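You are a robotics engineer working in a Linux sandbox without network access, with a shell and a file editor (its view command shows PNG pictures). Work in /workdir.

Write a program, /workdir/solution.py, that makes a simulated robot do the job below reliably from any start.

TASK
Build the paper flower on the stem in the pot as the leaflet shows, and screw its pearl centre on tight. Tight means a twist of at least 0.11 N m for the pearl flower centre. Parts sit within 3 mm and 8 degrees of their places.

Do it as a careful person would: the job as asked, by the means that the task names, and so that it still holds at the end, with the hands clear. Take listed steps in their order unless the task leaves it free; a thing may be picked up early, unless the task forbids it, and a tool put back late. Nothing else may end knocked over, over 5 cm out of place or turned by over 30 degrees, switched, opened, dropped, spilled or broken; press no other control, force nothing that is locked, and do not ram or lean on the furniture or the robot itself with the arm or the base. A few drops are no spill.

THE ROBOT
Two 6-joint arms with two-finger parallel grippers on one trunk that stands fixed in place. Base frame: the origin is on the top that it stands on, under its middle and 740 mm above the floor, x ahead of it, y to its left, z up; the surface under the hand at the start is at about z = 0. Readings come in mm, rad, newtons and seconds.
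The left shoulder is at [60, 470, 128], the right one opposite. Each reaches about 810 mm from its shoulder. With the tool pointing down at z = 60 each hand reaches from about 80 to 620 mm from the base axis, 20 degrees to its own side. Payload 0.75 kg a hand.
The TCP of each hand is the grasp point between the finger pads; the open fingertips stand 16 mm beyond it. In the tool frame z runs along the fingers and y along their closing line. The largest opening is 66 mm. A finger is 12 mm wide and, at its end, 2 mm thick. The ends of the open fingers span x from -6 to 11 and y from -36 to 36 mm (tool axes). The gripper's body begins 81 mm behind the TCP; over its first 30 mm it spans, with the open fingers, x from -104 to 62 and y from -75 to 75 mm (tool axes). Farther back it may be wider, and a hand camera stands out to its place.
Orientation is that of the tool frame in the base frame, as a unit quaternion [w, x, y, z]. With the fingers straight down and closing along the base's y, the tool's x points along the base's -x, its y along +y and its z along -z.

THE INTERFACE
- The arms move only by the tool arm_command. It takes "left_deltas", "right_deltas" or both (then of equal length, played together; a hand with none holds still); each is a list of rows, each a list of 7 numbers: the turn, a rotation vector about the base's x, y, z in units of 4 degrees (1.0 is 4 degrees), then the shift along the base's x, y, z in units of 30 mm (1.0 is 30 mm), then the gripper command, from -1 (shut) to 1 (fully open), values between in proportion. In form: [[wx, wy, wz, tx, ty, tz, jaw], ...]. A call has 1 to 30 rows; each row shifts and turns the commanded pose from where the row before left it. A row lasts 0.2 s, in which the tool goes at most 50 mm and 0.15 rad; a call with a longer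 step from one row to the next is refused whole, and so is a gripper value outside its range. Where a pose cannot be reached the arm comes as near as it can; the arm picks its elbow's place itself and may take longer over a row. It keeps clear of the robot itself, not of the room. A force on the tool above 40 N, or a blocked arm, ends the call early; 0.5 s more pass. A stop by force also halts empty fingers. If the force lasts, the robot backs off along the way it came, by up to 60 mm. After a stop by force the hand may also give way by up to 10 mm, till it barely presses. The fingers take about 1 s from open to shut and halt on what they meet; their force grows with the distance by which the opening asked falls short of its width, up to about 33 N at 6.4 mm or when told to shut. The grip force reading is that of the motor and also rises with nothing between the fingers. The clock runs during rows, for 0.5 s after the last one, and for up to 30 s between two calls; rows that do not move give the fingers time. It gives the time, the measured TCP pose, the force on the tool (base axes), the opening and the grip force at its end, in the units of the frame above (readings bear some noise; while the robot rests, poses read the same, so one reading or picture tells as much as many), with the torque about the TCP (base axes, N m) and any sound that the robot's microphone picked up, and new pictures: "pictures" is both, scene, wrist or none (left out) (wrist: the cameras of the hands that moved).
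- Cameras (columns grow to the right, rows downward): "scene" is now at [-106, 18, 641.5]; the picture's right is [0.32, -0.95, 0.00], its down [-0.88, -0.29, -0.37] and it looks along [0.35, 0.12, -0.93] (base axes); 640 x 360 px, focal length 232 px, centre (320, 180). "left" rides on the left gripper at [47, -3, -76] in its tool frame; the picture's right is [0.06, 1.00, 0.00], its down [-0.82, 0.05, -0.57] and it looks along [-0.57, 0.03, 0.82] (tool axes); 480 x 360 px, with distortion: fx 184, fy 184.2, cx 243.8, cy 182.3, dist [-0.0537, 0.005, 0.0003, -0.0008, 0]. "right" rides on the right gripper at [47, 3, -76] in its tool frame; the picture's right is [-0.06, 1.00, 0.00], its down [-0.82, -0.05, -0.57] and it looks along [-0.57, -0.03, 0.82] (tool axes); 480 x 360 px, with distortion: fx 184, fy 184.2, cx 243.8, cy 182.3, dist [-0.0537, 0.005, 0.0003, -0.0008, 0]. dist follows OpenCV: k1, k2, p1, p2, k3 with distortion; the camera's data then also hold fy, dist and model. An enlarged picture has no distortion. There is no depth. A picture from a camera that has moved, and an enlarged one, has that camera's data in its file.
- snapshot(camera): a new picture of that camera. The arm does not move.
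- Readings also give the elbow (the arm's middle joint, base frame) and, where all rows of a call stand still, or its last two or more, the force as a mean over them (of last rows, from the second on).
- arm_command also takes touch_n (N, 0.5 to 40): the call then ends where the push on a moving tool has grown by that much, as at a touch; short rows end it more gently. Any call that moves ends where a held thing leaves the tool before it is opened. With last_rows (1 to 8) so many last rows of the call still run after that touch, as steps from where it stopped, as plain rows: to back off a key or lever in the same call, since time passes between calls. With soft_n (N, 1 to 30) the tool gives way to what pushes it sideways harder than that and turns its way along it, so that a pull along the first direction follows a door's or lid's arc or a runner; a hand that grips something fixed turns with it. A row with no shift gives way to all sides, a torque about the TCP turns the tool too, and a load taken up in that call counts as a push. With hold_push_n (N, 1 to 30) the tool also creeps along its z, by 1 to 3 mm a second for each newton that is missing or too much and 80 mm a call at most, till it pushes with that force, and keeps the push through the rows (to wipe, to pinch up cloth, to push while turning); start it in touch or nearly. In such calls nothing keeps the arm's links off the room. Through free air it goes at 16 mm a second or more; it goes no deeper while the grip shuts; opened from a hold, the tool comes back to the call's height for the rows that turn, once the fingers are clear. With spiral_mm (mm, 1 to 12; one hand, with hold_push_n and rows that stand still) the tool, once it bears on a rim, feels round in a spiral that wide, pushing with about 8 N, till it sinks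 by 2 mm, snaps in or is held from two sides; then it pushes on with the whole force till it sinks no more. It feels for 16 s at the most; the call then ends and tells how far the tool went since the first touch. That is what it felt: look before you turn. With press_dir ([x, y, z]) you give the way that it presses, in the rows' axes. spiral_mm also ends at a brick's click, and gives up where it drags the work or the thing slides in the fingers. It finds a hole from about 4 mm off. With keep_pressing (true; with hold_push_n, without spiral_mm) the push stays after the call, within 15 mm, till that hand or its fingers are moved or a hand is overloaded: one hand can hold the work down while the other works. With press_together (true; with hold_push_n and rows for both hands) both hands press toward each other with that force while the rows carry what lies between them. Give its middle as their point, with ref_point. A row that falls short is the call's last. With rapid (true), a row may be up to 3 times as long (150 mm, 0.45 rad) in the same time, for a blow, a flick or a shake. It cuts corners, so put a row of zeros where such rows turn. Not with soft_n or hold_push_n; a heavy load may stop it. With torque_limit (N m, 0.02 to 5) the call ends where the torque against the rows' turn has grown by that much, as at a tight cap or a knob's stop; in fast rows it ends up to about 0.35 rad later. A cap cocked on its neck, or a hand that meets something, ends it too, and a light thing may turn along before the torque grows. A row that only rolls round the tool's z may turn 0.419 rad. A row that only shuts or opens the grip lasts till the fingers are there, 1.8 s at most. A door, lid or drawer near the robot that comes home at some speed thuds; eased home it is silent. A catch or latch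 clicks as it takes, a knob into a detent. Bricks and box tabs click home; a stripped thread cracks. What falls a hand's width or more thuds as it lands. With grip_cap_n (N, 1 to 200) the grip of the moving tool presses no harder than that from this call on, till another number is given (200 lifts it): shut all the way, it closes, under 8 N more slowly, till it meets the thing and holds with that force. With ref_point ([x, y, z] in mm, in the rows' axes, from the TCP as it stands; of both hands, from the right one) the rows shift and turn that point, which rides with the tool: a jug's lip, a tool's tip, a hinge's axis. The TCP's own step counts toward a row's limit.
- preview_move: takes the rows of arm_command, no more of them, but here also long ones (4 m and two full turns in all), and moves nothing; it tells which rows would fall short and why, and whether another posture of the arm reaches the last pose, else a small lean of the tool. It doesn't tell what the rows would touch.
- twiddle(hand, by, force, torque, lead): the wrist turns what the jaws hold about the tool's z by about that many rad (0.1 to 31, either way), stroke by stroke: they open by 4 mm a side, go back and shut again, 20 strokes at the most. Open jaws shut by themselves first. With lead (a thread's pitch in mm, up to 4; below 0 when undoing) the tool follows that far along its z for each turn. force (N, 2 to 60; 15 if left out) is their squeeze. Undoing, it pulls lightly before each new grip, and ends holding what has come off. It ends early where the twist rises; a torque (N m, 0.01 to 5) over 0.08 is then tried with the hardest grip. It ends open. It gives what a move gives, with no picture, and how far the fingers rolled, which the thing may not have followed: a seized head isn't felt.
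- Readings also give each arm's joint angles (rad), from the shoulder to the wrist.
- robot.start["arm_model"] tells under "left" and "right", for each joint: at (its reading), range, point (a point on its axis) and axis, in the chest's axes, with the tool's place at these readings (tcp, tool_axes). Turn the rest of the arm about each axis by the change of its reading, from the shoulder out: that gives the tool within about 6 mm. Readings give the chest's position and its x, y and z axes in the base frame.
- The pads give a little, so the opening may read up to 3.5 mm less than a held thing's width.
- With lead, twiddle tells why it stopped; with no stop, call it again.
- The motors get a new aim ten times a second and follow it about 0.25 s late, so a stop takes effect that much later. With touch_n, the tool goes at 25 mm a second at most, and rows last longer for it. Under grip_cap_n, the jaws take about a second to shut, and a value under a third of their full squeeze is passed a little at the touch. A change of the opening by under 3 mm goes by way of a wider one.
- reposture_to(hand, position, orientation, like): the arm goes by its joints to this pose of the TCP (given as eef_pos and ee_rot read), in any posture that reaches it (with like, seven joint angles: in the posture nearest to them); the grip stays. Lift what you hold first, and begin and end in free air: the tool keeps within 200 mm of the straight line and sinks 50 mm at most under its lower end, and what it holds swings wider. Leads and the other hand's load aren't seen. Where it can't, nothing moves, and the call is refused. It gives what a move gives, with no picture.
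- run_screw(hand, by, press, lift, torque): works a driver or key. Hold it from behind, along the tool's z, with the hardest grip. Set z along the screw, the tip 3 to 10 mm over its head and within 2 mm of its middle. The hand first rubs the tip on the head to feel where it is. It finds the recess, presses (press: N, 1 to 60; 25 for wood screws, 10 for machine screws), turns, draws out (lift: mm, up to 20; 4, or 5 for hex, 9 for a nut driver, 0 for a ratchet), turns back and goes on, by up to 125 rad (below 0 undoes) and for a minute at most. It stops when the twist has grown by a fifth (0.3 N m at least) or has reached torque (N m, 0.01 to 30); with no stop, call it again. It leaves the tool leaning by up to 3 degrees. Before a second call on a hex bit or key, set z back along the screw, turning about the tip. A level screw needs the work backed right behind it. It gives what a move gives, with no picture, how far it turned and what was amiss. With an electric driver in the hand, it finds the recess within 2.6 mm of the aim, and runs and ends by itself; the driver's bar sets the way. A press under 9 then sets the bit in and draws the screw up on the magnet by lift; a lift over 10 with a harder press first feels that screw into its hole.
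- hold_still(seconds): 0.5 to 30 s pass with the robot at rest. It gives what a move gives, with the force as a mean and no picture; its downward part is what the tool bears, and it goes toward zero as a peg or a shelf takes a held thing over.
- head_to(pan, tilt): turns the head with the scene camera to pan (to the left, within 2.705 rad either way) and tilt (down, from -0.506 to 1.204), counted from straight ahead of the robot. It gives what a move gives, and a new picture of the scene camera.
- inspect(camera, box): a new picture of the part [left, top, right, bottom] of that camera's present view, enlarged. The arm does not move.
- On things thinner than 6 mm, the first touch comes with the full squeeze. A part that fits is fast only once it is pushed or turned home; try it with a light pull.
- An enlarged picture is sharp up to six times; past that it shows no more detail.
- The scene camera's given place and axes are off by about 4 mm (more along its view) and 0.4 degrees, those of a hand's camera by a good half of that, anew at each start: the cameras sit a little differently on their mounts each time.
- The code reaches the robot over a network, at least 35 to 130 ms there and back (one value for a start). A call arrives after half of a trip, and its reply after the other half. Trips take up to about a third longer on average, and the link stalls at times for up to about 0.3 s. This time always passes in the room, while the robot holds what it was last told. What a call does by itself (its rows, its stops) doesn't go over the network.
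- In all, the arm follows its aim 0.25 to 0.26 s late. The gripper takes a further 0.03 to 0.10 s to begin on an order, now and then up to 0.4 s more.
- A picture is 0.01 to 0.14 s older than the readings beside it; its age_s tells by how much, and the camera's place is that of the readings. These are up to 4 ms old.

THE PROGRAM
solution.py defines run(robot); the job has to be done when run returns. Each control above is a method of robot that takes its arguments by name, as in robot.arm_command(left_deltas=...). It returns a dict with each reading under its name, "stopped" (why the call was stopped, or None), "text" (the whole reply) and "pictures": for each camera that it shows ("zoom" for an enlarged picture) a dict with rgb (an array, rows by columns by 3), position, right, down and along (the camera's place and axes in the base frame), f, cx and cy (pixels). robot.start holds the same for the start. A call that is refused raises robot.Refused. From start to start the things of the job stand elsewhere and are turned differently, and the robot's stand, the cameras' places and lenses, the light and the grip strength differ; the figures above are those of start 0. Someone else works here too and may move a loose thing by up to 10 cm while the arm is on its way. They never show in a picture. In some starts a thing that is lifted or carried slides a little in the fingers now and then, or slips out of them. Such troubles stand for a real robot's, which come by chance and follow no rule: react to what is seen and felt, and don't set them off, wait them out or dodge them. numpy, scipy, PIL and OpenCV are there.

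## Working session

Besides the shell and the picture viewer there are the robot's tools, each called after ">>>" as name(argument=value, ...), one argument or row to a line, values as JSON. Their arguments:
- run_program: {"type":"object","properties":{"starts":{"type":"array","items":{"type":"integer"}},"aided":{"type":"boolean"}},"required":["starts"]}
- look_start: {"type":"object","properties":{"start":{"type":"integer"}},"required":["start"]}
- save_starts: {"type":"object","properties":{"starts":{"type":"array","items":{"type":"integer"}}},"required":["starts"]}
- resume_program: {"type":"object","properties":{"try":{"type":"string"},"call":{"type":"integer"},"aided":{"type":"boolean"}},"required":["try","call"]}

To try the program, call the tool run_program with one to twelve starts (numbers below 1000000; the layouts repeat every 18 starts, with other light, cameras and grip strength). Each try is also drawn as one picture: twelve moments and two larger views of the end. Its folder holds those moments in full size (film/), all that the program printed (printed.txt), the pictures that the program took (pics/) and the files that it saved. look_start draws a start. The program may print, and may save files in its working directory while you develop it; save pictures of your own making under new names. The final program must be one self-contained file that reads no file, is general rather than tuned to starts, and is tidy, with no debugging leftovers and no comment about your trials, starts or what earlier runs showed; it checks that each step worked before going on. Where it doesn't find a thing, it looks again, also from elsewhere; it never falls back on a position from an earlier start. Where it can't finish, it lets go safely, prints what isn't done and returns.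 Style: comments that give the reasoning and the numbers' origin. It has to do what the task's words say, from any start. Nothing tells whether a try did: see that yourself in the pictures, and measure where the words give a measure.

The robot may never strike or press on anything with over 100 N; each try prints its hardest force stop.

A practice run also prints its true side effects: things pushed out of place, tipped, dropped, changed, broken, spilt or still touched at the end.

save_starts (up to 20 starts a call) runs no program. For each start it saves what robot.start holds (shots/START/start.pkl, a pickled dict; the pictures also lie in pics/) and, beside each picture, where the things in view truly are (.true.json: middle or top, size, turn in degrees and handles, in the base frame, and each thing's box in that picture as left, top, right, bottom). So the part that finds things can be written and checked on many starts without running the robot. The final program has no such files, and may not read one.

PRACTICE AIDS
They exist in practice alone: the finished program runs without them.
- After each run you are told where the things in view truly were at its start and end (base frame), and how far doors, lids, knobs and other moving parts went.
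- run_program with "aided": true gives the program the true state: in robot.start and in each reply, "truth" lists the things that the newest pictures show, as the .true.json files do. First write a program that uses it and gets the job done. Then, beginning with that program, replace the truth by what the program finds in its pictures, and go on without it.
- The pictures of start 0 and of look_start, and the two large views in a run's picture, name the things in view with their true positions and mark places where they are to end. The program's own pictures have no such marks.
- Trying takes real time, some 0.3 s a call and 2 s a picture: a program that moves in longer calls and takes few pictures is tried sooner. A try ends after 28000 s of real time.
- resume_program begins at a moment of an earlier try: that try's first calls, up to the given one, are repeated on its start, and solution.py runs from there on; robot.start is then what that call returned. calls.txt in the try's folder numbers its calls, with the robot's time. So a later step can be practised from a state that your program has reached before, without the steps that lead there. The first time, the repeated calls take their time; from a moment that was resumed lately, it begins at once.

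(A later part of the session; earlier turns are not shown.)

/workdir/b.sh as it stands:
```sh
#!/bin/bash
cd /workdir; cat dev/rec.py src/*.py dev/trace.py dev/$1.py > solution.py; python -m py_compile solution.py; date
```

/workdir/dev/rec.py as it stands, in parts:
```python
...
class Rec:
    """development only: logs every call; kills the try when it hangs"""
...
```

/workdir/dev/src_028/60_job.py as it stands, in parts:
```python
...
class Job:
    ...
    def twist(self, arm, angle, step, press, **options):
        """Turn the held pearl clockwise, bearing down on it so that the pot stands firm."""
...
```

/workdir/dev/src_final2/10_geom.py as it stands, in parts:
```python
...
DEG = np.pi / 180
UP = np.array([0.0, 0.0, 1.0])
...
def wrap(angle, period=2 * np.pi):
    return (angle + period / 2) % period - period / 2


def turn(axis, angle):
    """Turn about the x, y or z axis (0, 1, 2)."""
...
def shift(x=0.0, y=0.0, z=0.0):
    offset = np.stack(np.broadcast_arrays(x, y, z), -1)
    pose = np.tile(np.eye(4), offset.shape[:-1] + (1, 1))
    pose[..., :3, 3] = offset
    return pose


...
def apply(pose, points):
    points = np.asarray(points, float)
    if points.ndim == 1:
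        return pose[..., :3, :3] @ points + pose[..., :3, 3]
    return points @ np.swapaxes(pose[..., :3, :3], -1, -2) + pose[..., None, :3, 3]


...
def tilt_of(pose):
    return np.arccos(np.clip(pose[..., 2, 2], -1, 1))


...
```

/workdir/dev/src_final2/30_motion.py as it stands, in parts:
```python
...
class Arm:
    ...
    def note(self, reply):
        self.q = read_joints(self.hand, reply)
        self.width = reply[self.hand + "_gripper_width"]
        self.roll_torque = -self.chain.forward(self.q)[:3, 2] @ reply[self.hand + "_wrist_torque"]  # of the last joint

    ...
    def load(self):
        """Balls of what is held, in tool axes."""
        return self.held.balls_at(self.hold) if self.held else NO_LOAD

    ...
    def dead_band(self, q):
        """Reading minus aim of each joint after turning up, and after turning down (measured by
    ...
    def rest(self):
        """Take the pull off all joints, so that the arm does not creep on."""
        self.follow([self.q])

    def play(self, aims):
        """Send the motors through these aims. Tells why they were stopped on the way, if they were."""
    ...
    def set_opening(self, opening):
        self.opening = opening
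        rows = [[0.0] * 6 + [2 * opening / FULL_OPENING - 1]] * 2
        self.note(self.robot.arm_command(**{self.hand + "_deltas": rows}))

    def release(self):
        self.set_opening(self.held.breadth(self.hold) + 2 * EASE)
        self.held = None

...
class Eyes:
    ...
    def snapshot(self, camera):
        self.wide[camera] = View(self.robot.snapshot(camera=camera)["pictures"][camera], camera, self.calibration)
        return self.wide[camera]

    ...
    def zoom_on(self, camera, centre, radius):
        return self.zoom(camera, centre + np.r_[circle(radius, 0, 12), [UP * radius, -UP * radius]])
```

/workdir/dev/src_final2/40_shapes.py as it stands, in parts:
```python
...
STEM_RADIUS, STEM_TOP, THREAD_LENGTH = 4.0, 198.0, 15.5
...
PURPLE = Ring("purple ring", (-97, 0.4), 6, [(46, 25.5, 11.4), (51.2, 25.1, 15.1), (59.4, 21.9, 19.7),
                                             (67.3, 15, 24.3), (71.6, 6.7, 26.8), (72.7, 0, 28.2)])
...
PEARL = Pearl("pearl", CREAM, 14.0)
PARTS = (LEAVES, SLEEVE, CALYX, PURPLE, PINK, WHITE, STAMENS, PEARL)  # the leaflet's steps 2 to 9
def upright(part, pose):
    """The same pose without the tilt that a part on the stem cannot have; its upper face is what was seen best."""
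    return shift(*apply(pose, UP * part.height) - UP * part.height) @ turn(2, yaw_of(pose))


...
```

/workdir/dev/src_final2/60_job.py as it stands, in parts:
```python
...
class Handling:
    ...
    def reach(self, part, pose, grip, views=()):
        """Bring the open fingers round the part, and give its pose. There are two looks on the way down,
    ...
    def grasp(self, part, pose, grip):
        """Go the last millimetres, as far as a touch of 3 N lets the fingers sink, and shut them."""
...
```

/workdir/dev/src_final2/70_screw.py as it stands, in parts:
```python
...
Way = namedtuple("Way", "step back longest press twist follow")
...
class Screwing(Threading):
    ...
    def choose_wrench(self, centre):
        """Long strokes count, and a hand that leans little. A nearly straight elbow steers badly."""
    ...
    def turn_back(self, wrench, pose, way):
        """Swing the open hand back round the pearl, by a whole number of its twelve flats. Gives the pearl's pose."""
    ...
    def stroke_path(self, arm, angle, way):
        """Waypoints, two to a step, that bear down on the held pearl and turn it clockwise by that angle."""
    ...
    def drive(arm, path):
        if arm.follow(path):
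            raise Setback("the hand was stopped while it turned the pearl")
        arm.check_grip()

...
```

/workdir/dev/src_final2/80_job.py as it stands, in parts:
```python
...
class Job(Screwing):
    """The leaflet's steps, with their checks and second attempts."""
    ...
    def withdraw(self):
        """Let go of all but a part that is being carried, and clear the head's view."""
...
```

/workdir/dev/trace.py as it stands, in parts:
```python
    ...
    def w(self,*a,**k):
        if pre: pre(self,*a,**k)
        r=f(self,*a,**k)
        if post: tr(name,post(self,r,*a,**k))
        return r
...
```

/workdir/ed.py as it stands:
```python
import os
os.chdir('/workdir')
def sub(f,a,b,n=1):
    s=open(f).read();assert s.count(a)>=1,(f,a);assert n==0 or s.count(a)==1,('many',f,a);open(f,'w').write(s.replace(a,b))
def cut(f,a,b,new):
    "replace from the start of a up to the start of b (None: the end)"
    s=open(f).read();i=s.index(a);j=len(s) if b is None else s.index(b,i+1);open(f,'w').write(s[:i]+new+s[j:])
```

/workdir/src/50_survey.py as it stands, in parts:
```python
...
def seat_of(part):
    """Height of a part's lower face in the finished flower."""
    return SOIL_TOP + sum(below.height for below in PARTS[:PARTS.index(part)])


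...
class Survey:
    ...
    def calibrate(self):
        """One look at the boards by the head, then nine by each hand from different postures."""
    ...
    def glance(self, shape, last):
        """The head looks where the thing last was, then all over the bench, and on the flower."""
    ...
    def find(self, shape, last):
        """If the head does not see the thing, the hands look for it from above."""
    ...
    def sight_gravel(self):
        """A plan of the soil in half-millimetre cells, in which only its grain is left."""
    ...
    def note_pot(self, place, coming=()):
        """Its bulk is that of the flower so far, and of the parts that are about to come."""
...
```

>>> run_program(
  starts=[71,72,73,74,75,76,77,78,79,80],
)

```text
start 71: the program ran to its end; ended at 996 s after 790 calls; force stops 0; side effects: none; picture: runs/060_start71/film.png
truly, at the start (base frame, mm): weighted flower pot middle [201.0, -75.0, 99.0], turned -177.0 degrees; green paper leaf pair middle [439.0, -121.0, 14.0], turned 124.0 degrees; green stem sleeve middle [222.0, 53.0, 10.0], turned 176.0 degrees; teal paper calyx middle [267.0, -425.0, 10.0], turned -167.0 degrees; large purple petal ring middle [406.0, 283.0, 21.0], turned 87.0 degrees; pink petal ring middle [202.0, 269.0, 18.0], turned 145.0 degrees; small white petal ring middle [413.0, -352.0, 13.0], turned -150.0 degrees; yellow stamen ring middle [479.0, 14.0, 6.0], turned -106.0 degrees; pearl flower centre middle [52.0, -279.0, 12.0], turned -32.0 degrees; leaf board middle [343.0, -285.0, 3.0], turned -90.0 degrees; petal board middle [343.0, 222.0, 3.0], turned -93.0 degrees; flower leaflet middle [633.0, -52.0, 133.0], turned -89.0 degrees
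truly, at the end (base frame, mm): weighted flower pot middle [201.0, -78.0, 99.0], turned -179.0 degrees; green paper leaf pair middle [201.0, -78.0, 82.0], turned 176.0 degrees; green stem sleeve middle [202.0, -78.0, 104.0], turned 13.0 degrees; teal paper calyx middle [201.0, -82.0, 133.0], turned -89.0 degrees; large purple petal ring middle [201.0, -77.0, 154.0], turned -97.0 degrees; pink petal ring middle [202.0, -78.0, 162.0], turned -6.0 degrees; small white petal ring middle [204.0, -78.0, 170.0], turned -7.0 degrees; yellow stamen ring middle [201.0, -78.0, 181.0], turned -117.0 degrees; pearl flower centre middle [201.0, -78.0, 199.0], turned 37.0 degrees; orange t-shirt middle [297.0, 487.0, 40.0], its own corners (two of the hem, then the upper outer ends) [[378.0, 507.0, 11.0], [298.0, 520.0, 6.0], [224.0, 554.0, 6.0], [329.0, 409.0, 11.0]], the middle of its top edge [217.0, 449.0, 16.0], 19% lying open; t-shirt tray middle [383.0, 493.0, 23.0], turned -90.0 degrees; blue t-shirt middle [467.0, 499.0, 34.0], its own corners (two of the hem, then the upper outer ends) [[514.0, 522.0, 6.0], [501.0, 462.0, 5.0], [479.0, 420.0, 5.0], [436.0, 529.0, 5.0]], the middle of its top edge [480.0, 443.0, 33.0], 19% lying open; leaf board middle [343.0, -285.0, 3.0], turned -90.0 degrees; petal board middle [343.0, 222.0, 3.0], turned -93.0 degrees
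The wrist felt a twist of at least 0.15 N m on the pearl, and the pot turned along by 0 degrees.
Done: all eight parts are on the stem, and the pearl is tight.

start 72: the program ran to its end; ended at 957 s after 747 calls; force stops 0; side effects: none; picture: runs/060_start72/film.png
truly, at the start (base frame, mm): weighted flower pot middle [301.0, 4.0, 99.0], turned -91.0 degrees; green paper leaf pair middle [423.0, -37.0, 12.0], turned -96.0 degrees; green stem sleeve middle [347.0, -91.0, 23.0], turned -67.0 degrees; teal paper calyx middle [107.0, -113.0, 6.0], turned -108.0 degrees; large purple petal ring middle [385.0, 300.0, 21.0], turned 179.0 degrees; pink petal ring middle [196.0, 159.0, 16.0], turned 52.0 degrees; small white petal ring middle [336.0, -306.0, 13.0], turned 100.0 degrees; yellow stamen ring middle [210.0, 320.0, 12.0], turned 143.0 degrees; pearl flower centre middle [116.0, -244.0, 12.0], turned 176.0 degrees; leaf board middle [352.0, -262.0, 3.0], turned -89.0 degrees; petal board middle [346.0, 263.0, 3.0], turned -88.0 degrees; flower leaflet middle [617.0, -6.0, 133.0], turned -91.0 degrees
truly, at the end (base frame, mm): weighted flower pot middle [300.0, 5.0, 99.0], turned -93.0 degrees; green paper leaf pair middle [300.0, 5.0, 82.0], turned -109.0 degrees; green stem sleeve middle [300.0, 4.0, 104.0], turned -116.0 degrees; teal paper calyx middle [304.0, 3.0, 133.0], turned -12.0 degrees; large purple petal ring middle [300.0, 6.0, 154.0], turned -79.0 degrees; pink petal ring middle [300.0, 6.0, 162.0], turned 130.0 degrees; small white petal ring middle [300.0, 2.0, 170.0], turned -74.0 degrees; yellow stamen ring middle [299.0, 4.0, 181.0], turned -45.0 degrees; pearl flower centre middle [300.0, 5.0,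 199.0], turned 88.0 degrees; orange t-shirt middle [297.0, 537.0, 40.0], its own corners (two of the hem, then the upper outer ends) [[378.0, 557.0, 11.0], [298.0, 570.0, 6.0], [224.0, 604.0, 6.0], [329.0, 459.0, 11.0]], the middle of its top edge [217.0, 499.0, 16.0], 19% lying open; t-shirt tray middle [383.0, 543.0, 23.0], turned -90.0 degrees; blue t-shirt middle [467.0, 549.0, 34.0], its own corners (two of the hem, then the upper outer ends) [[514.0, 572.0, 6.0], [501.0, 512.0, 5.0], [479.0, 470.0, 5.0], [436.0, 579.0, 5.0]], the middle of its top edge [480.0, 493.0, 33.0], 19% lying open; petal board middle [346.0, 263.0, 3.0], turned -88.0 degrees; leaf board middle [353.0, -262.0, 3.0], turned -89.0 degrees
Setback: the purple ring is not where it was.
The wrist felt a twist of at least 0.14 N m on the pearl, and the pot turned along by 0 degrees.
Done: all eight parts are on the stem, and the pearl is tight.

start 73: the program ran to its end; ended at 1014 s after 841 calls; force stops 0; side effects: none; picture: runs/060_start73/film.png
truly, at the start (base frame, mm): weighted flower pot middle [238.0, -17.0, 99.0], turned -1.0 degrees; green paper leaf pair middle [452.0, -240.0, 18.0], turned -68.0 degrees; green stem sleeve middle [473.0, 9.0, 23.0], turned 54.0 degrees; teal paper calyx middle [300.0, -328.0, 12.0], turned 83.0 degrees; large purple petal ring middle [490.0, 313.0, 21.0], turned 32.0 degrees; pink petal ring middle [263.0, 135.0, 18.0], turned -114.0 degrees; small white petal ring middle [141.0, -229.0, 7.0], turned 82.0 degrees; yellow stamen ring middle [416.0, -50.0, 6.0], turned -86.0 degrees; pearl flower centre middle [107.0, -97.0, 12.0], turned 26.0 degrees; leaf board middle [343.0, -235.0, 3.0], turned -90.0 degrees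; petal board middle [346.0, 256.0, 3.0], turned -93.0 degrees; flower leaflet middle [624.0, -20.0, 133.0], turned -91.0 degrees
truly, at the end (base frame, mm): weighted flower pot middle [236.0, -15.0, 99.0], turned -6.0 degrees; green paper leaf pair middle [236.0, -15.0, 82.0], turned 25.0 degrees; green stem sleeve middle [236.0, -15.0, 104.0], turned 25.0 degrees; teal paper calyx middle [232.0, -13.0, 133.0], turned 154.0 degrees; large purple petal ring middle [236.0, -15.0, 154.0], turned 174.0 degrees; pink petal ring middle [236.0, -14.0, 162.0], turned 23.0 degrees; small white petal ring middle [237.0, -16.0, 170.0], turned -49.0 degrees; yellow stamen ring middle [236.0, -14.0, 181.0], turned 174.0 degrees; pearl flower centre middle [236.0, -15.0, 199.0], turned 94.0 degrees; orange t-shirt middle [297.0, 537.0, 40.0], its own corners (two of the hem, then the upper outer ends) [[378.0, 557.0, 11.0], [298.0, 570.0, 6.0], [224.0, 604.0, 6.0], [329.0, 459.0, 11.0]], the middle of its top edge [217.0, 499.0, 16.0], 19% lying open; t-shirt tray middle [383.0, 543.0, 23.0], turned -90.0 degrees; blue t-shirt middle [467.0, 549.0, 34.0], its own corners (two of the hem, then the upper outer ends) [[514.0, 572.0, 6.0], [501.0, 512.0, 5.0], [479.0, 470.0, 5.0], [436.0, 579.0, 5.0]], the middle of its top edge [480.0, 493.0, 33.0], 19% lying open; petal board middle [346.0, 256.0, 3.0], turned -93.0 degrees; leaf board middle [343.0, -235.0, 3.0], turned -90.0 degrees
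The wrist felt a twist of at least 0.15 N m on the pearl, and the pot turned along by 0 degrees.
Done: all eight parts are on the stem, and the pearl is tight.

start 74: the program ran to its end; ended at 1128 s after 874 calls; force stops 0; side effects: none; picture: runs/060_start74/film.png
truly, at the start (base frame, mm): weighted flower pot middle [399.0, 8.0, 99.0], turned 118.0 degrees; green paper leaf pair middle [454.0, -236.0, 18.0], turned 77.0 degrees; green stem sleeve middle [227.0, 21.0, 23.0], turned -33.0 degrees; teal paper calyx middle [105.0, -141.0, 6.0], turned 180.0 degrees; large purple petal ring middle [471.0, 305.0, 21.0], turned -97.0 degrees; pink petal ring middle [271.0, 341.0, 18.0], turned -93.0 degrees; small white petal ring middle [280.0, -340.0, 13.0], turned -137.0 degrees; yellow stamen ring middle [347.0, 208.0, 12.0], turned -1.0 degrees; pearl flower centre middle [169.0, 5.0, 12.0], turned -75.0 degrees; leaf board middle [343.0, -235.0, 3.0], turned -90.0 degrees; petal board middle [348.0, 264.0, 3.0], turned -89.0 degrees; flower leaflet middle [623.0, -73.0, 133.0], turned -92.0 degrees
truly, at the end (base frame, mm): weighted flower pot middle [394.0, 8.0, 99.0], turned 111.0 degrees; green paper leaf pair middle [394.0, 8.0, 82.0], turned -102.0 degrees; green stem sleeve middle [394.0, 9.0, 104.0], turned -102.0 degrees; teal paper calyx middle [398.0, 7.0, 133.0], turned -7.0 degrees; large purple petal ring middle [394.0, 8.0, 154.0], turned 47.0 degrees; pink petal ring middle [394.0, 9.0, 162.0], turned 77.0 degrees; small white petal ring middle [395.0, 6.0, 170.0], turned -68.0 degrees; yellow stamen ring middle [394.0, 8.0, 181.0], turned -83.0 degrees; pearl flower centre middle [394.0, 8.0, 199.0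], turned 55.0 degrees; orange t-shirt middle [297.0, 537.0, 40.0], its own corners (two of the hem, then the upper outer ends) [[378.0, 557.0, 11.0], [298.0, 570.0, 6.0], [224.0, 604.0, 6.0], [329.0, 459.0, 11.0]], the middle of its top edge [217.0, 499.0, 16.0], 19% lying open; t-shirt tray middle [383.0, 543.0, 23.0], turned -90.0 degrees; blue t-shirt middle [467.0, 549.0, 34.0], its own corners (two of the hem, then the upper outer ends) [[514.0, 572.0, 6.0], [501.0, 512.0, 5.0], [479.0, 470.0, 5.0], [436.0, 579.0, 5.0]], the middle of its top edge [480.0, 493.0, 33.0], 19% lying open; petal board middle [348.0, 264.0, 3.0], turned -89.0 degrees; leaf board middle [343.0, -235.0, 3.0], turned -90.0 degrees
Setback: the white ring is not where it was.
The wrist felt a twist of at least 0.06 N m on the pearl, and the pot turned along by 5 degrees.
Done: all eight parts are on the stem, and the pearl is tight.

start 75: the program ran to its end; ended at 946 s after 703 calls; force stops 0; side effects: none; picture: runs/060_start75/film.png
truly, at the start (base frame, mm): weighted flower pot middle [187.0, 22.0, 99.0], turned 15.0 degrees; green paper leaf pair middle [478.0, -307.0, 18.0], turned 160.0 degrees; green stem sleeve middle [543.0, 306.0, 23.0], turned 176.0 degrees; teal paper calyx middle [439.0, -180.0, 12.0], turned -93.0 degrees; large purple petal ring middle [204.0, 231.0, 21.0], turned 144.0 degrees; pink petal ring middle [412.0, 149.0, 18.0], turned -79.0 degrees; small white petal ring middle [222.0, -261.0, 13.0], turned 105.0 degrees; yellow stamen ring middle [314.0, 7.0, 6.0], turned 135.0 degrees; pearl flower centre middle [135.0, -146.0, 12.0], turned 5.0 degrees; petal board middle [343.0, 265.0, 3.0], turned -90.0 degrees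; leaf board middle [344.0, -226.0, 3.0], turned -90.0 degrees; flower leaflet middle [625.0, -32.0, 133.0], turned -90.0 degrees; orange t-shirt middle [297.0, 537.0, 40.0], its own corners (two of the hem, then the upper outer ends) [[378.0, 556.0, 11.0], [298.0, 570.0, 6.0], [224.0, 604.0, 6.0], [329.0, 459.0, 11.0]], the middle of its top edge [217.0, 499.0, 16.0], 19% lying open
truly, at the end (base frame, mm): weighted flower pot middle [187.0, 22.0, 99.0], turned 14.0 degrees; green paper leaf pair middle [187.0, 21.0, 82.0], turned 167.0 degrees; large purple petal ring middle [187.0, 22.0, 154.0], turned 17.0 degrees; pink petal ring middle [188.0, 23.0, 162.0], turned 46.0 degrees; small white petal ring middle [189.0, 24.0, 170.0], turned 57.0 degrees; yellow stamen ring middle [188.0, 22.0, 181.0], turned -81.0 degrees; pearl flower centre middle [187.0, 22.0, 199.0], turned -72.0 degrees; orange t-shirt middle [297.0, 537.0, 40.0], its own corners (two of the hem, then the upper outer ends) [[378.0, 556.0, 11.0], [298.0, 570.0, 6.0], [224.0, 604.0, 6.0], [329.0, 459.0, 11.0]], the middle of its top edge [217.0, 499.0, 16.0], 19% lying open; t-shirt tray middle [383.0, 543.0, 23.0], turned -90.0 degrees; blue t-shirt middle [467.0, 549.0, 34.0], its own corners (two of the hem, then the upper outer ends) [[514.0, 572.0, 6.0], [501.0, 512.0, 5.0], [480.0, 470.0, 5.0], [436.0, 579.0, 5.0]], the middle of its top edge [480.0, 493.0, 33.0], 19% lying open; petal board middle [343.0, 265.0, 3.0], turned -90.0 degrees; leaf board middle [344.0, -227.0, 3.0], turned -90.0 degrees
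The wrist felt a twist of at least 0.14 N m on the pearl, and the pot turned along by 0 degrees.
Done: all eight parts are on the stem, and the pearl is tight.

start 76: the program ran to its end; ended at 996 s after 822 calls; force stops 0; side effects: none; picture: runs/060_start76/film.png
truly, at the start (base frame, mm): weighted flower pot middle [266.0, -14.0, 99.0], turned -176.0 degrees; green paper leaf pair middle [427.0, -214.0, 18.0], turned 65.0 degrees; green stem sleeve middle [398.0, -23.0, 23.0], turned -47.0 degrees; teal paper calyx middle [151.0, -312.0, 8.0], turned 91.0 degrees; large purple petal ring middle [406.0, 331.0, 21.0], turned 92.0 degrees; pink petal ring middle [245.0, 330.0, 18.0], turned -88.0 degrees; small white petal ring middle [304.0, -293.0, 13.0], turned 156.0 degrees; yellow stamen ring middle [203.0, 215.0, 11.0], turned -26.0 degrees; pearl flower centre middle [137.0, -19.0, 12.0], turned 3.0 degrees; leaf board middle [324.0, -263.0, 3.0], turned -89.0 degrees; petal board middle [349.0, 264.0, 3.0], turned -88.0 degrees; flower leaflet middle [623.0, -27.0, 133.0], turned -93.0 degrees
truly, at the end (base frame, mm): weighted flower pot middle [264.0, -10.0, 99.0], turned 179.0 degrees; green paper leaf pair middle [263.0, -11.0, 82.0], turned 163.0 degrees; large purple petal ring middle [264.0, -10.0, 154.0], turned -165.0 degrees; pink petal ring middle [264.0, -10.0, 162.0], turned 45.0 degrees; small white petal ring middle [263.0, -12.0, 170.0], turned -91.0 degrees; yellow stamen ring middle [263.0, -10.0, 181.0], turned -124.0 degrees; pearl flower centre middle [264.0, -10.0, 199.0], turned 97.0 degrees; orange t-shirt middle [297.0, 537.0, 40.0], its own corners (two of the hem, then the upper outer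 ends) [[378.0, 556.0, 11.0], [298.0, 570.0, 6.0], [224.0, 604.0, 6.0], [329.0, 459.0, 11.0]], the middle of its top edge [217.0, 499.0, 16.0], 19% lying open; t-shirt tray middle [383.0, 543.0, 23.0], turned -90.0 degrees; blue t-shirt middle [467.0, 549.0, 34.0], its own corners (two of the hem, then the upper outer ends) [[514.0, 572.0, 6.0], [501.0, 512.0, 5.0], [480.0, 470.0, 5.0], [436.0, 579.0, 5.0]], the middle of its top edge [480.0, 493.0, 33.0], 19% lying open; petal board middle [349.0, 264.0, 3.0], turned -88.0 degrees; leaf board middle [324.0, -263.0, 3.0], turned -89.0 degrees
Setback: the stamen ring has shifted in the fingers.
The wrist felt a twist of at least 0.14 N m on the pearl, and the pot turned along by 0 degrees.
Done: all eight parts are on the stem, and the pearl is tight.

start 77: the program ran to its end; ended at 1033 s after 907 calls; force stops 0; side effects: none; picture: runs/060_start77/film.png
truly, at the start (base frame, mm): weighted flower pot middle [259.0, -2.0, 99.0], turned 88.0 degrees; green paper leaf pair middle [332.0, -315.0, 18.0], turned -167.0 degrees; green stem sleeve middle [352.0, -115.0, 29.0], turned -91.0 degrees; teal paper calyx middle [46.0, -245.0, 6.0], turned 121.0 degrees; large purple petal ring middle [446.0, 309.0, 21.0], turned 38.0 degrees; pink petal ring middle [212.0, 299.0, 18.0], turned -18.0 degrees; small white petal ring middle [437.0, 7.0, 7.0], turned -75.0 degrees; yellow stamen ring middle [152.0, 187.0, 6.0], turned 154.0 degrees; pearl flower centre middle [329.0, -225.0, 18.0], turned -73.0 degrees; petal board middle [343.0, 265.0, 3.0], turned -90.0 degrees; leaf board middle [330.0, -219.0, 3.0], turned -90.0 degrees; flower leaflet middle [625.0, -18.0, 133.0], turned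 -92.0 degrees
truly, at the end (base frame, mm): weighted flower pot middle [259.0, -7.0, 99.0], turned 82.0 degrees; green paper leaf pair middle [259.0, -6.0, 82.0], turned 76.0 degrees; large purple petal ring middle [260.0, -6.0, 154.0], turned 164.0 degrees; pink petal ring middle [259.0, -6.0, 162.0], turned 75.0 degrees; small white petal ring middle [257.0, -7.0, 170.0], turned -142.0 degrees; yellow stamen ring middle [260.0, -6.0, 181.0], turned 94.0 degrees; pearl flower centre middle [259.0, -7.0, 199.0], turned 178.0 degrees; orange t-shirt middle [297.0, 537.0, 40.0], its own corners (two of the hem, then the upper outer ends) [[378.0, 556.0, 11.0], [298.0, 570.0, 6.0], [224.0, 604.0, 6.0], [329.0, 459.0, 11.0]], the middle of its top edge [217.0, 499.0, 16.0], 19% lying open; t-shirt tray middle [383.0, 543.0, 23.0], turned -90.0 degrees; blue t-shirt middle [467.0, 549.0, 34.0], its own corners (two of the hem, then the upper outer ends) [[514.0, 572.0, 6.0], [501.0, 512.0, 5.0], [480.0, 470.0, 5.0], [436.0, 579.0, 5.0]], the middle of its top edge [480.0, 493.0, 33.0], 19% lying open; petal board middle [343.0, 265.0, 3.0], turned -90.0 degrees; leaf board middle [330.0, -219.0, 3.0], turned -90.0 degrees
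The wrist felt a twist of at least 0.17 N m on the pearl, and the pot turned along by 0 degrees.
Done: all eight parts are on the stem, and the pearl is tight.

start 78: the program ran to its end; ended at 1219 s after 929 calls; force stops 0; side effects: none; picture: runs/060_start78/film.png
truly, at the start (base frame, mm): weighted flower pot middle [384.0, 8.0, 99.0], turned -170.0 degrees; green paper leaf pair middle [399.0, -147.0, 18.0], turned 154.0 degrees; green stem sleeve middle [347.0, 133.0, 29.0], turned -174.0 degrees; teal paper calyx middle [353.0, -292.0, 12.0], turned 148.0 degrees; large purple petal ring middle [482.0, 340.0, 21.0], turned -70.0 degrees; pink petal ring middle [187.0, 279.0, 16.0], turned 59.0 degrees; small white petal ring middle [213.0, -89.0, 10.0], turned 14.0 degrees; yellow stamen ring middle [157.0, 33.0, 6.0], turned 54.0 degrees; pearl flower centre middle [448.0, -281.0, 18.0], turned -73.0 degrees; petal board middle [341.0, 267.0, 3.0], turned -88.0 degrees; leaf board middle [325.0, -229.0, 3.0], turned -87.0 degrees; flower leaflet middle [630.0, 12.0, 133.0], turned -91.0 degrees; orange t-shirt middle [297.0, 537.0, 40.0], its own corners (two of the hem, then the upper outer ends) [[378.0, 557.0, 11.0], [298.0, 570.0, 6.0], [224.0, 604.0, 6.0], [329.0, 459.0, 11.0]], the middle of its top edge [217.0, 499.0, 16.0], 19% lying open
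truly, at the end (base frame, mm): weighted flower pot middle [386.0, 10.0, 99.0], turned -177.0 degrees; green paper leaf pair middle [386.0, 10.0, 82.0], turned 97.0 degrees; green stem sleeve middle [386.0, 10.0, 104.0], turned -97.0 degrees; teal paper calyx middle [390.0, 9.0, 133.0], turned -24.0 degrees; large purple petal ring middle [386.0, 11.0, 154.0], turned -54.0 degrees; pink petal ring middle [385.0, 10.0, 162.0], turned -143.0 degrees; small white petal ring middle [388.0, 9.0, 170.0], turned -12.0 degrees; yellow stamen ring middle [386.0, 10.0, 181.0], turned 134.0 degrees; pearl flower centre middle [386.0, 10.0, 199.0], turned 162.0 degrees; orange t-shirt middle [297.0, 537.0, 40.0], its own corners (two of the hem, then the upper outer ends) [[378.0, 557.0, 11.0], [298.0, 570.0, 6.0], [224.0, 604.0, 6.0], [329.0, 459.0, 11.0]], the middle of its top edge [217.0, 499.0, 16.0], 19% lying open; t-shirt tray middle [383.0, 543.0, 23.0], turned -90.0 degrees; blue t-shirt middle [467.0, 549.0, 34.0], its own corners (two of the hem, then the upper outer ends) [[514.0, 572.0, 6.0], [501.0, 512.0, 5.0], [479.0, 470.0, 5.0], [436.0, 579.0, 5.0]], the middle of its top edge [480.0, 493.0, 33.0], 19% lying open; petal board middle [342.0, 267.0, 3.0], turned -88.0 degrees; leaf board middle [325.0, -229.0, 3.0], turned -87.0 degrees
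Setback: the purple ring has shifted in the fingers.
Setback: the stamen ring is not in the fingers.
The wrist felt a twist of at least 0.10 N m on the pearl, and the pot turned along by 5 degrees.
Done: all eight parts are on the stem, and the pearl is tight.

start 79: the program ran to its end; ended at 1075 s after 837 calls; force stops 0; side effects: none; picture: runs/060_start79/film.png
truly, at the start (base frame, mm): weighted flower pot middle [210.0, 20.0, 99.0], turned 74.0 degrees; green paper leaf pair middle [145.0, -142.0, 12.0], turned 2.0 degrees; green stem sleeve middle [408.0, 85.0, 10.0], turned 174.0 degrees; teal paper calyx middle [409.0, -249.0, 12.0], turned 78.0 degrees; large purple petal ring middle [376.0, 330.0, 21.0], turned 87.0 degrees; pink petal ring middle [135.0, 296.0, 12.0], turned 6.0 degrees; small white petal ring middle [415.0, 10.0, 7.0], turned 179.0 degrees; yellow stamen ring middle [326.0, -13.0, 6.0], turned -87.0 degrees; pearl flower centre middle [100.0, -259.0, 12.0], turned -160.0 degrees; petal board middle [313.0, 268.0, 3.0], turned -93.0 degrees; leaf board middle [345.0, -226.0, 3.0], turned -90.0 degrees; orange t-shirt middle [297.0, 537.0, 40.0], its own corners (two of the hem, then the upper outer ends) [[378.0, 556.0, 11.0], [298.0, 570.0, 6.0], [224.0, 604.0, 6.0], [329.0, 459.0, 11.0]], the middle of its top edge [217.0, 499.0, 16.0], 19% lying open; t-shirt tray middle [383.0, 543.0, 23.0], turned -90.0 degrees; blue t-shirt middle [467.0, 549.0, 34.0], its own corners (two of the hem, then the upper outer ends) [[514.0, 572.0, 6.0], [501.0, 512.0, 5.0], [480.0, 470.0, 5.0], [436.0, 579.0, 5.0]], the middle of its top edge [480.0, 493.0, 33.0], 19% lying open; flower leaflet middle [619.0, 5.0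, 133.0], turned -93.0 degrees
truly, at the end (base frame, mm): weighted flower pot middle [210.0, 20.0, 99.0], turned 73.0 degrees; green paper leaf pair middle [210.0, 20.0, 82.0], turned -153.0 degrees; green stem sleeve middle [211.0, 20.0, 104.0], turned -109.0 degrees; teal paper calyx middle [207.0, 17.0, 133.0], turned -131.0 degrees; large purple petal ring middle [210.0, 20.0, 154.0], turned -4.0 degrees; pink petal ring middle [210.0, 19.0, 162.0], turned -155.0 degrees; small white petal ring middle [210.0, 23.0, 170.0], turned 96.0 degrees; yellow stamen ring middle [210.0, 20.0, 181.0], turned 143.0 degrees; pearl flower centre middle [210.0, 20.0, 199.0], turned -45.0 degrees; orange t-shirt middle [297.0, 537.0, 40.0], its own corners (two of the hem, then the upper outer ends) [[378.0, 556.0, 11.0], [298.0, 570.0, 6.0], [224.0, 604.0, 6.0], [329.0, 459.0, 11.0]], the middle of its top edge [217.0, 499.0, 16.0], 19% lying open; t-shirt tray middle [383.0, 543.0, 23.0], turned -90.0 degrees; blue t-shirt middle [467.0, 549.0, 34.0], its own corners (two of the hem, then the upper outer ends) [[514.0, 572.0, 6.0], [501.0, 512.0, 5.0], [480.0, 470.0, 5.0], [436.0, 579.0, 5.0]], the middle of its top edge [480.0, 493.0, 33.0], 19% lying open; petal board middle [313.0, 268.0, 3.0], turned -93.0 degrees; leaf board middle [345.0, -226.0, 3.0], turned -90.0 degrees
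The wrist felt a twist of at least 0.18 N m on the pearl, and the pot turned along by 0 degrees.
Done: all eight parts are on the stem, and the pearl is tight.

start 80: the program ran to its end; ended at 1057 s after 863 calls; force stops 0; side effects: none; picture: runs/060_start80/film.png
truly, at the start (base frame, mm): weighted flower pot middle [371.0, -6.0, 99.0], turned 41.0 degrees; green paper leaf pair middle [447.0, -328.0, 18.0], turned -156.0 degrees; green stem sleeve middle [148.0, 44.0, 23.0], turned 166.0 degrees; teal paper calyx middle [290.0, -414.0, 9.0], turned -13.0 degrees; large purple petal ring middle [380.0, 274.0, 21.0], turned 14.0 degrees; pink petal ring middle [52.0, 125.0, 12.0], turned -89.0 degrees; small white petal ring middle [194.0, -51.0, 7.0], turned -87.0 degrees; yellow stamen ring middle [250.0, 316.0, 12.0], turned -147.0 degrees; pearl flower centre middle [63.0, -244.0, 12.0], turned -178.0 degrees; leaf board middle [318.0, -266.0, 3.0], turned -88.0 degrees; petal board middle [350.0, 253.0, 3.0], turned -89.0 degrees; flower leaflet middle [627.0, -6.0, 133.0], turned -88.0 degrees
truly, at the end (base frame, mm): weighted flower pot middle [374.0, -11.0, 99.0], turned 33.0 degrees; green paper leaf pair middle [373.0, -11.0, 82.0], turned 84.0 degrees; green stem sleeve middle [374.0, -11.0, 104.0], turned 10.0 degrees; teal paper calyx middle [373.0, -7.0, 133.0], turned 107.0 degrees; large purple petal ring middle [374.0, -11.0, 154.0], turned 174.0 degrees; pink petal ring middle [374.0, -11.0, 162.0], turned -96.0 degrees; small white petal ring middle [374.0, -14.0, 170.0], turned -96.0 degrees; yellow stamen ring middle [374.0, -11.0, 181.0], turned -2.0 degrees; pearl flower centre middle [374.0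, -11.0, 199.0], turned 79.0 degrees; orange t-shirt middle [297.0, 537.0, 40.0], its own corners (two of the hem, then the upper outer ends) [[378.0, 557.0, 11.0], [298.0, 570.0, 6.0], [224.0, 604.0, 6.0], [329.0, 459.0, 11.0]], the middle of its top edge [217.0, 499.0, 16.0], 19% lying open; t-shirt tray middle [383.0, 543.0, 23.0], turned -90.0 degrees; blue t-shirt middle [467.0, 549.0, 34.0], its own corners (two of the hem, then the upper outer ends) [[514.0, 572.0, 6.0], [501.0, 512.0, 5.0], [479.0, 470.0, 5.0], [436.0, 579.0, 5.0]], the middle of its top edge [480.0, 493.0, 33.0], 19% lying open; leaf board middle [318.0, -266.0, 3.0], turned -88.0 degrees; petal board middle [350.0, 253.0, 3.0], turned -89.0 degrees
The wrist felt a twist of at least 0.00 N m on the pearl, and the pot turned along by 5 degrees.
Done: all eight parts are on the stem, and the pearl is tight.
```

```bash
cd /workdir && cp solution.py dev/final2.py && cat rr.sh dev/rec.py dev/res2.py | cut -c1-220; for s in 74 78 80; do tail -1 runs/060_start$s/calls.txt; done
```

```text
#!/bin/bash
# rr.sh RUNDIR:STATE:UPTO ... : one build for several resumed tries (chosen by the joint angles)
cd /workdir; echo "TABLE=[]" > dev/tx.py
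for a in "$@"; do IFS=: read d s u <<< "$a"; echo $d $(grep "STATE $s call" runs/$d/trace.txt | tail -1); echo "TABLE.append(('/workdir/runs/$d/state_$s.pkl',${u:-9}))" >> dev/tx.py; done
cat dev/${DEV:-res2}.py >> dev/tx.py; ./b.sh tx
import pickle as _pk, threading as _th, time as _tm, os as _os, sys as _sys, faulthandler as _fh
class Rec:
    """development only: logs every call; kills the try when it hangs"""
    def __init__(s,robot,limit=900):
        s._r=robot; s.start=robot.start; s.Refused=robot.Refused; s.f=open('log.pkl','wb'); s.n=0; s.t0=_tm.time(); s.limit=limit
        s._log('start',{},robot.start)
    def _log(s,name,kw,r):
        _fh.dump_traceback_later(150,exit=True,file=_sys.__stderr__)
        if _tm.time()-s.t0>s.limit: print('WATCHDOG',flush=True); _os._exit(3)
        d={k:v for k,v in r.items() if k!='pictures'}; d['wall']=_tm.time()-s.t0
        d['pictures']={c:{a:b for a,b in p.items() if a!='rgb'} for c,p in r.get('pictures',{}).items()}
        _pk.dump((name,kw,d),s.f); s.f.flush(); s.last=r
    def __getattr__(s,name):
        fn=getattr(s._r,name)
        def w(**kw):
            r=fn(**kw); s.n+=1; s._log(name,kw,r); return r
        return w
def run(robot):
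    r=robot.hold_still(seconds=0.5);q=np.array([read_joints(h,r) for h in HANDS])
    ds=[abs(q-[a[0] for a in _pk.load(open(f,'rb'))['arms']]).sum() for f,_ in TABLE]
    STATE,UPTO=TABLE[int(np.argmin(ds))];print(STATE,np.array(ds)*1000)
    robot=_R[0]=Rec(robot,2500);job=restore(robot,STATE)
    global ATTEMPTS;ATTEMPTS=5
    job.survey.take_stock()
    try:
        for part in PARTS[min(len(job.survey.stack),7):UPTO]: job.persist(job.put_on,part)
        job.withdraw()
    except Setback as e: print('GAVE UP',e);job.give_up()
874 1128.3 s inspect
929 1218.7 s inspect
863 1056.8 s inspect
```

>>> save_starts(
  starts=[74,78,80],
)

```text
shots/74: start.pkl, pics/000_scene.true.json, pics/000_right.true.json, pics/000_left.true.json
shots/78: start.pkl, pics/000_scene.true.json, pics/000_right.true.json, pics/000_left.true.json
shots/80: start.pkl, pics/000_scene.true.json, pics/000_right.true.json, pics/000_left.true.json
```

```bash
cd /workdir && cat > dev/twist.py <<'EOF'
def run(robot):
    r=robot.hold_still(seconds=0.5);pic=robot.snapshot(camera='scene')['pictures']['scene']
    starts=[_pk.load(open(f'/workdir/shots/{s}/start.pkl','rb')) for s in STARTS]
    d=[abs(s['pictures']['scene']['f']-pic['f'])+abs(np.array(s['pictures']['scene']['position'])-pic['position']).sum()/100 for s in starts]
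    pl=robot.snapshot(camera='left')['pictures']['left']
    d=[x+sum(abs(s['pictures']['left'][k]-pl[k]) for k in('f','cx','cy')) for x,s in zip(d,starts)];print('start',STARTS[int(np.argmin(d))],np.round(d,2))
    robot=_R[0]=Rec(robot,1500);robot.start=starts[int(np.argmin(d))];job=Job(robot);s=job.survey
    for a in job.arms: a.note(r);a.aim=a.q-np.mean(a.dead_band(a.q),0);a.aim_weight=.3;a.set_opening(66)
    global STEM_TOP
    STEM_TOP+=25;s.calibrate();STEM_TOP-=25
    s.stack+=PARTS;s.note_pot(s.find(PURPLE,None).pose[:3,3]);s.uncovered=0,s.sight_gravel()
    def truth():
        job.eyes.zoom_on('scene',s.pot+UP*120,140);t={t['name'].split()[0]:t for t in _LT}
        return t['pearl']['yaw']-t['weighted']['yaw'],t['weighted']['yaw']
    r0,p0=truth()
    centre=s.pot+UP*seat_of(PEARL);w=job.choose_wrench(centre);arm=w.grip.arm
    pose=upright(PEARL,job.reach(PEARL,shift(*centre)@turn(2,w.yaw),w.grip))
    way=Way(1.5*DEG,20*DEG,27*DEG,12.,9,9)
    pose=job.turn_back(w,pose,way);job.grasp(PEARL,pose,w.grip)
    path=job.stroke_path(arm,way.longest,way);job.drive(arm,path[:1]);lean=np.pi-tilt_of(arm.tool)
    rel,p=truth();print(f'lean {lean/DEG:.0f}; after the grip: pearl on stem {wrap(r0-rel,360):.1f} pot {wrap(p0-p,360):.1f}')
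    out=[]
    for step in path[1:].reshape(-1,2,6):
        job.drive(arm,step);ts=[arm.roll_torque]
        for _ in range(5): arm.play([arm.aim]);ts.append(arm.roll_torque)
        rel,p=truth();out.append(f'{np.mean(ts):.2f}/{wrap(r0-rel,360):.1f}/{wrap(p0-p,360):.0f}')
    print('torque/pearl further/pot:',' '.join(out))
    arm.rest();arm.release();job.withdraw()
STARTS=[74,78,80]
EOF
./b.sh twist
```

```text
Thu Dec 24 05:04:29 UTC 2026
```

>>> resume_program(
  try="060_start80",
  call=863,
  aided=true,
)

```text
start 80: the program crashed; ended at 1186 s after 72 calls; force stops 0; side effects: none; picture: runs/062_start80/film.png
truly, at the start (base frame, mm): weighted flower pot middle [371.0, -6.0, 99.0], turned 41.0 degrees; green paper leaf pair middle [447.0, -328.0, 18.0], turned -156.0 degrees; green stem sleeve middle [148.0, 44.0, 23.0], turned 166.0 degrees; teal paper calyx middle [290.0, -414.0, 9.0], turned -13.0 degrees; large purple petal ring middle [380.0, 274.0, 21.0], turned 14.0 degrees; pink petal ring middle [52.0, 125.0, 12.0], turned -89.0 degrees; small white petal ring middle [194.0, -51.0, 7.0], turned -87.0 degrees; yellow stamen ring middle [250.0, 316.0, 12.0], turned -147.0 degrees; pearl flower centre middle [63.0, -244.0, 12.0], turned -178.0 degrees; leaf board middle [318.0, -266.0, 3.0], turned -88.0 degrees; petal board middle [350.0, 253.0, 3.0], turned -89.0 degrees; flower leaflet middle [627.0, -6.0, 133.0], turned -88.0 degrees
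truly, at the end (base frame, mm): weighted flower pot middle [374.0, -11.0, 99.0], turned 33.0 degrees; green paper leaf pair middle [373.0, -11.0, 82.0], turned 84.0 degrees; green stem sleeve middle [374.0, -11.0, 104.0], turned 10.0 degrees; teal paper calyx middle [373.0, -7.0, 133.0], turned 107.0 degrees; large purple petal ring middle [374.0, -11.0, 154.0], turned 174.0 degrees; pink petal ring middle [374.0, -11.0, 162.0], turned -96.0 degrees; small white petal ring middle [374.0, -14.0, 170.0], turned -96.0 degrees; yellow stamen ring middle [374.0, -11.0, 181.0], turned -2.0 degrees; pearl flower centre middle [374.0, -11.0, 199.0], turned 79.0 degrees; orange t-shirt middle [297.0, 537.0, 40.0], its own corners (two of the hem, then the upper outer ends) [[378.0, 557.0, 11.0], [298.0, 570.0, 6.0], [224.0, 604.0, 6.0], [329.0, 459.0, 11.0]], the middle of its top edge [217.0, 499.0, 16.0], 19% lying open; t-shirt tray middle [383.0, 543.0, 23.0], turned -90.0 degrees; blue t-shirt middle [467.0, 549.0, 34.0], its own corners (two of the hem, then the upper outer ends) [[514.0, 572.0, 6.0], [501.0, 512.0, 5.0], [479.0, 470.0, 5.0], [436.0, 579.0, 5.0]], the middle of its top edge [480.0, 493.0, 33.0], 19% lying open; leaf board middle [318.0, -266.0, 3.0], turned -88.0 degrees; petal board middle [350.0, 253.0, 3.0], turned -89.0 degrees
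start 80 [13.2 11.5  0.2]
Traceback (most recent call last):
  File "solution.py", line 2380, in run
    s.stack+=PARTS;s.note_pot(s.find(PURPLE,None).pose[:3,3]);s.uncovered=0,s.sight_gravel()
                              ~~~~~~^^^^^^^^^^^^^
  File "solution.py", line 1516, in find
    raise Setback(f"the {shape.name} is nowhere to be seen")
<run_path>.Setback: the purple ring is nowhere to be seen
```

```bash
cd /workdir && cat > e_.py <<'EOF'
from ed import *
sub('dev/twist.py',"s.stack+=PARTS;s.note_pot(s.find(PURPLE,None).pose[:3,3]);s.uncovered=0,s.sight_gravel()",
"""s.stack+=PARTS;job.eyes.zoom_on('scene',np.array([300,0,120.]),250);c=np.array([t['centre'] for t in _LT if t['name'][:2]=='we'][0])*[1,1,0]
    for k in range(8):
        off=apply(turn(2,k*2.4),[100-k*9,0,0]);s.note_pot(c+off);g=s.glance(PURPLE,s.pot);print(off[:2],g and (round(g.quality,2),(g.pose[:3,3]-c)[:2]))
    s.note_pot(c);s.note_pot(s.find(PURPLE,c).pose[:3,3]);s.uncovered=0,s.sight_gravel()""")
EOF
./py e_.py; ./b.sh twist
```

```text
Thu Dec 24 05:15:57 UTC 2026
```

>>> resume_program(
  try="060_start80",
  call=863,
  aided=true,
)

```text
start 80: the program ran to its end; ended at 1283 s after 221 calls; force stops 0; side effects: none; picture: runs/063_start80/film.png
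truly, at the start (base frame, mm): weighted flower pot middle [371.0, -6.0, 99.0], turned 41.0 degrees; green paper leaf pair middle [447.0, -328.0, 18.0], turned -156.0 degrees; green stem sleeve middle [148.0, 44.0, 23.0], turned 166.0 degrees; teal paper calyx middle [290.0, -414.0, 9.0], turned -13.0 degrees; large purple petal ring middle [380.0, 274.0, 21.0], turned 14.0 degrees; pink petal ring middle [52.0, 125.0, 12.0], turned -89.0 degrees; small white petal ring middle [194.0, -51.0, 7.0], turned -87.0 degrees; yellow stamen ring middle [250.0, 316.0, 12.0], turned -147.0 degrees; pearl flower centre middle [63.0, -244.0, 12.0], turned -178.0 degrees; leaf board middle [318.0, -266.0, 3.0], turned -88.0 degrees; petal board middle [350.0, 253.0, 3.0], turned -89.0 degrees; flower leaflet middle [627.0, -6.0, 133.0], turned -88.0 degrees
truly, at the end (base frame, mm): weighted flower pot middle [373.0, -10.0, 99.0], turned 29.0 degrees; green paper leaf pair middle [372.0, -9.0, 82.0], turned 81.0 degrees; green stem sleeve middle [373.0, -10.0, 104.0], turned 7.0 degrees; teal paper calyx middle [373.0, -6.0, 133.0], turned 104.0 degrees; large purple petal ring middle [374.0, -9.0, 154.0], turned 171.0 degrees; pink petal ring middle [373.0, -10.0, 162.0], turned -99.0 degrees; small white petal ring middle [373.0, -13.0, 170.0], turned -100.0 degrees; yellow stamen ring middle [373.0, -9.0, 181.0], turned -6.0 degrees; pearl flower centre middle [373.0, -10.0, 199.0], turned 71.0 degrees; orange t-shirt middle [297.0, 537.0, 40.0], its own corners (two of the hem, then the upper outer ends) [[378.0, 557.0, 11.0], [298.0, 570.0, 6.0], [224.0, 604.0, 6.0], [329.0, 459.0, 11.0]], the middle of its top edge [217.0, 499.0, 16.0], 19% lying open; t-shirt tray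 middle [383.0, 543.0, 23.0], turned -90.0 degrees; blue t-shirt middle [467.0, 549.0, 34.0], its own corners (two of the hem, then the upper outer ends) [[514.0, 572.0, 6.0], [501.0, 512.0, 5.0], [479.0, 470.0, 5.0], [436.0, 579.0, 5.0]], the middle of its top edge [480.0, 493.0, 33.0], 19% lying open; leaf board middle [318.0, -266.0, 3.0], turned -88.0 degrees; petal board middle [350.0, 253.0, 3.0], turned -89.0 degrees
start 80 [13.2 11.5  0.2]
[100.   0.] None
[-67.1  61.5] None
[  7.2 -81.7] (np.float64(0.58), array([2.8, 0.8]))
[44.4 57.9] (np.float64(0.59), array([2.8, 0.7]))
[-63.  -11.2] (np.float64(0.57), array([2.7, 0.7]))
[ 46.4 -29.5] (np.float64(0.62), array([3.3, 1.1]))
[-12.   44.4] (np.float64(0.65), array([3.6, 1.4]))
[-17.  -32.8] (np.float64(0.66), array([3.5, 1.3]))
lean 34; after the grip: pearl on stem 0.0 pot 0.0
torque/pearl further/pot: -0.01/0.0/1 0.04/0.0/1 0.06/1.0/1 0.02/1.0/1 0.03/2.0/1 0.04/2.0/1 0.06/2.0/1 0.10/3.0/1 0.09/3.0/1 0.03/4.0/1 -0.02/4.0/1 -0.01/3.0/2 0.03/3.0/2 0.03/3.0/2 0.02/4.0/2 0.04/4.0/3 0.06/4.0/3 0.08/5.0/3
```

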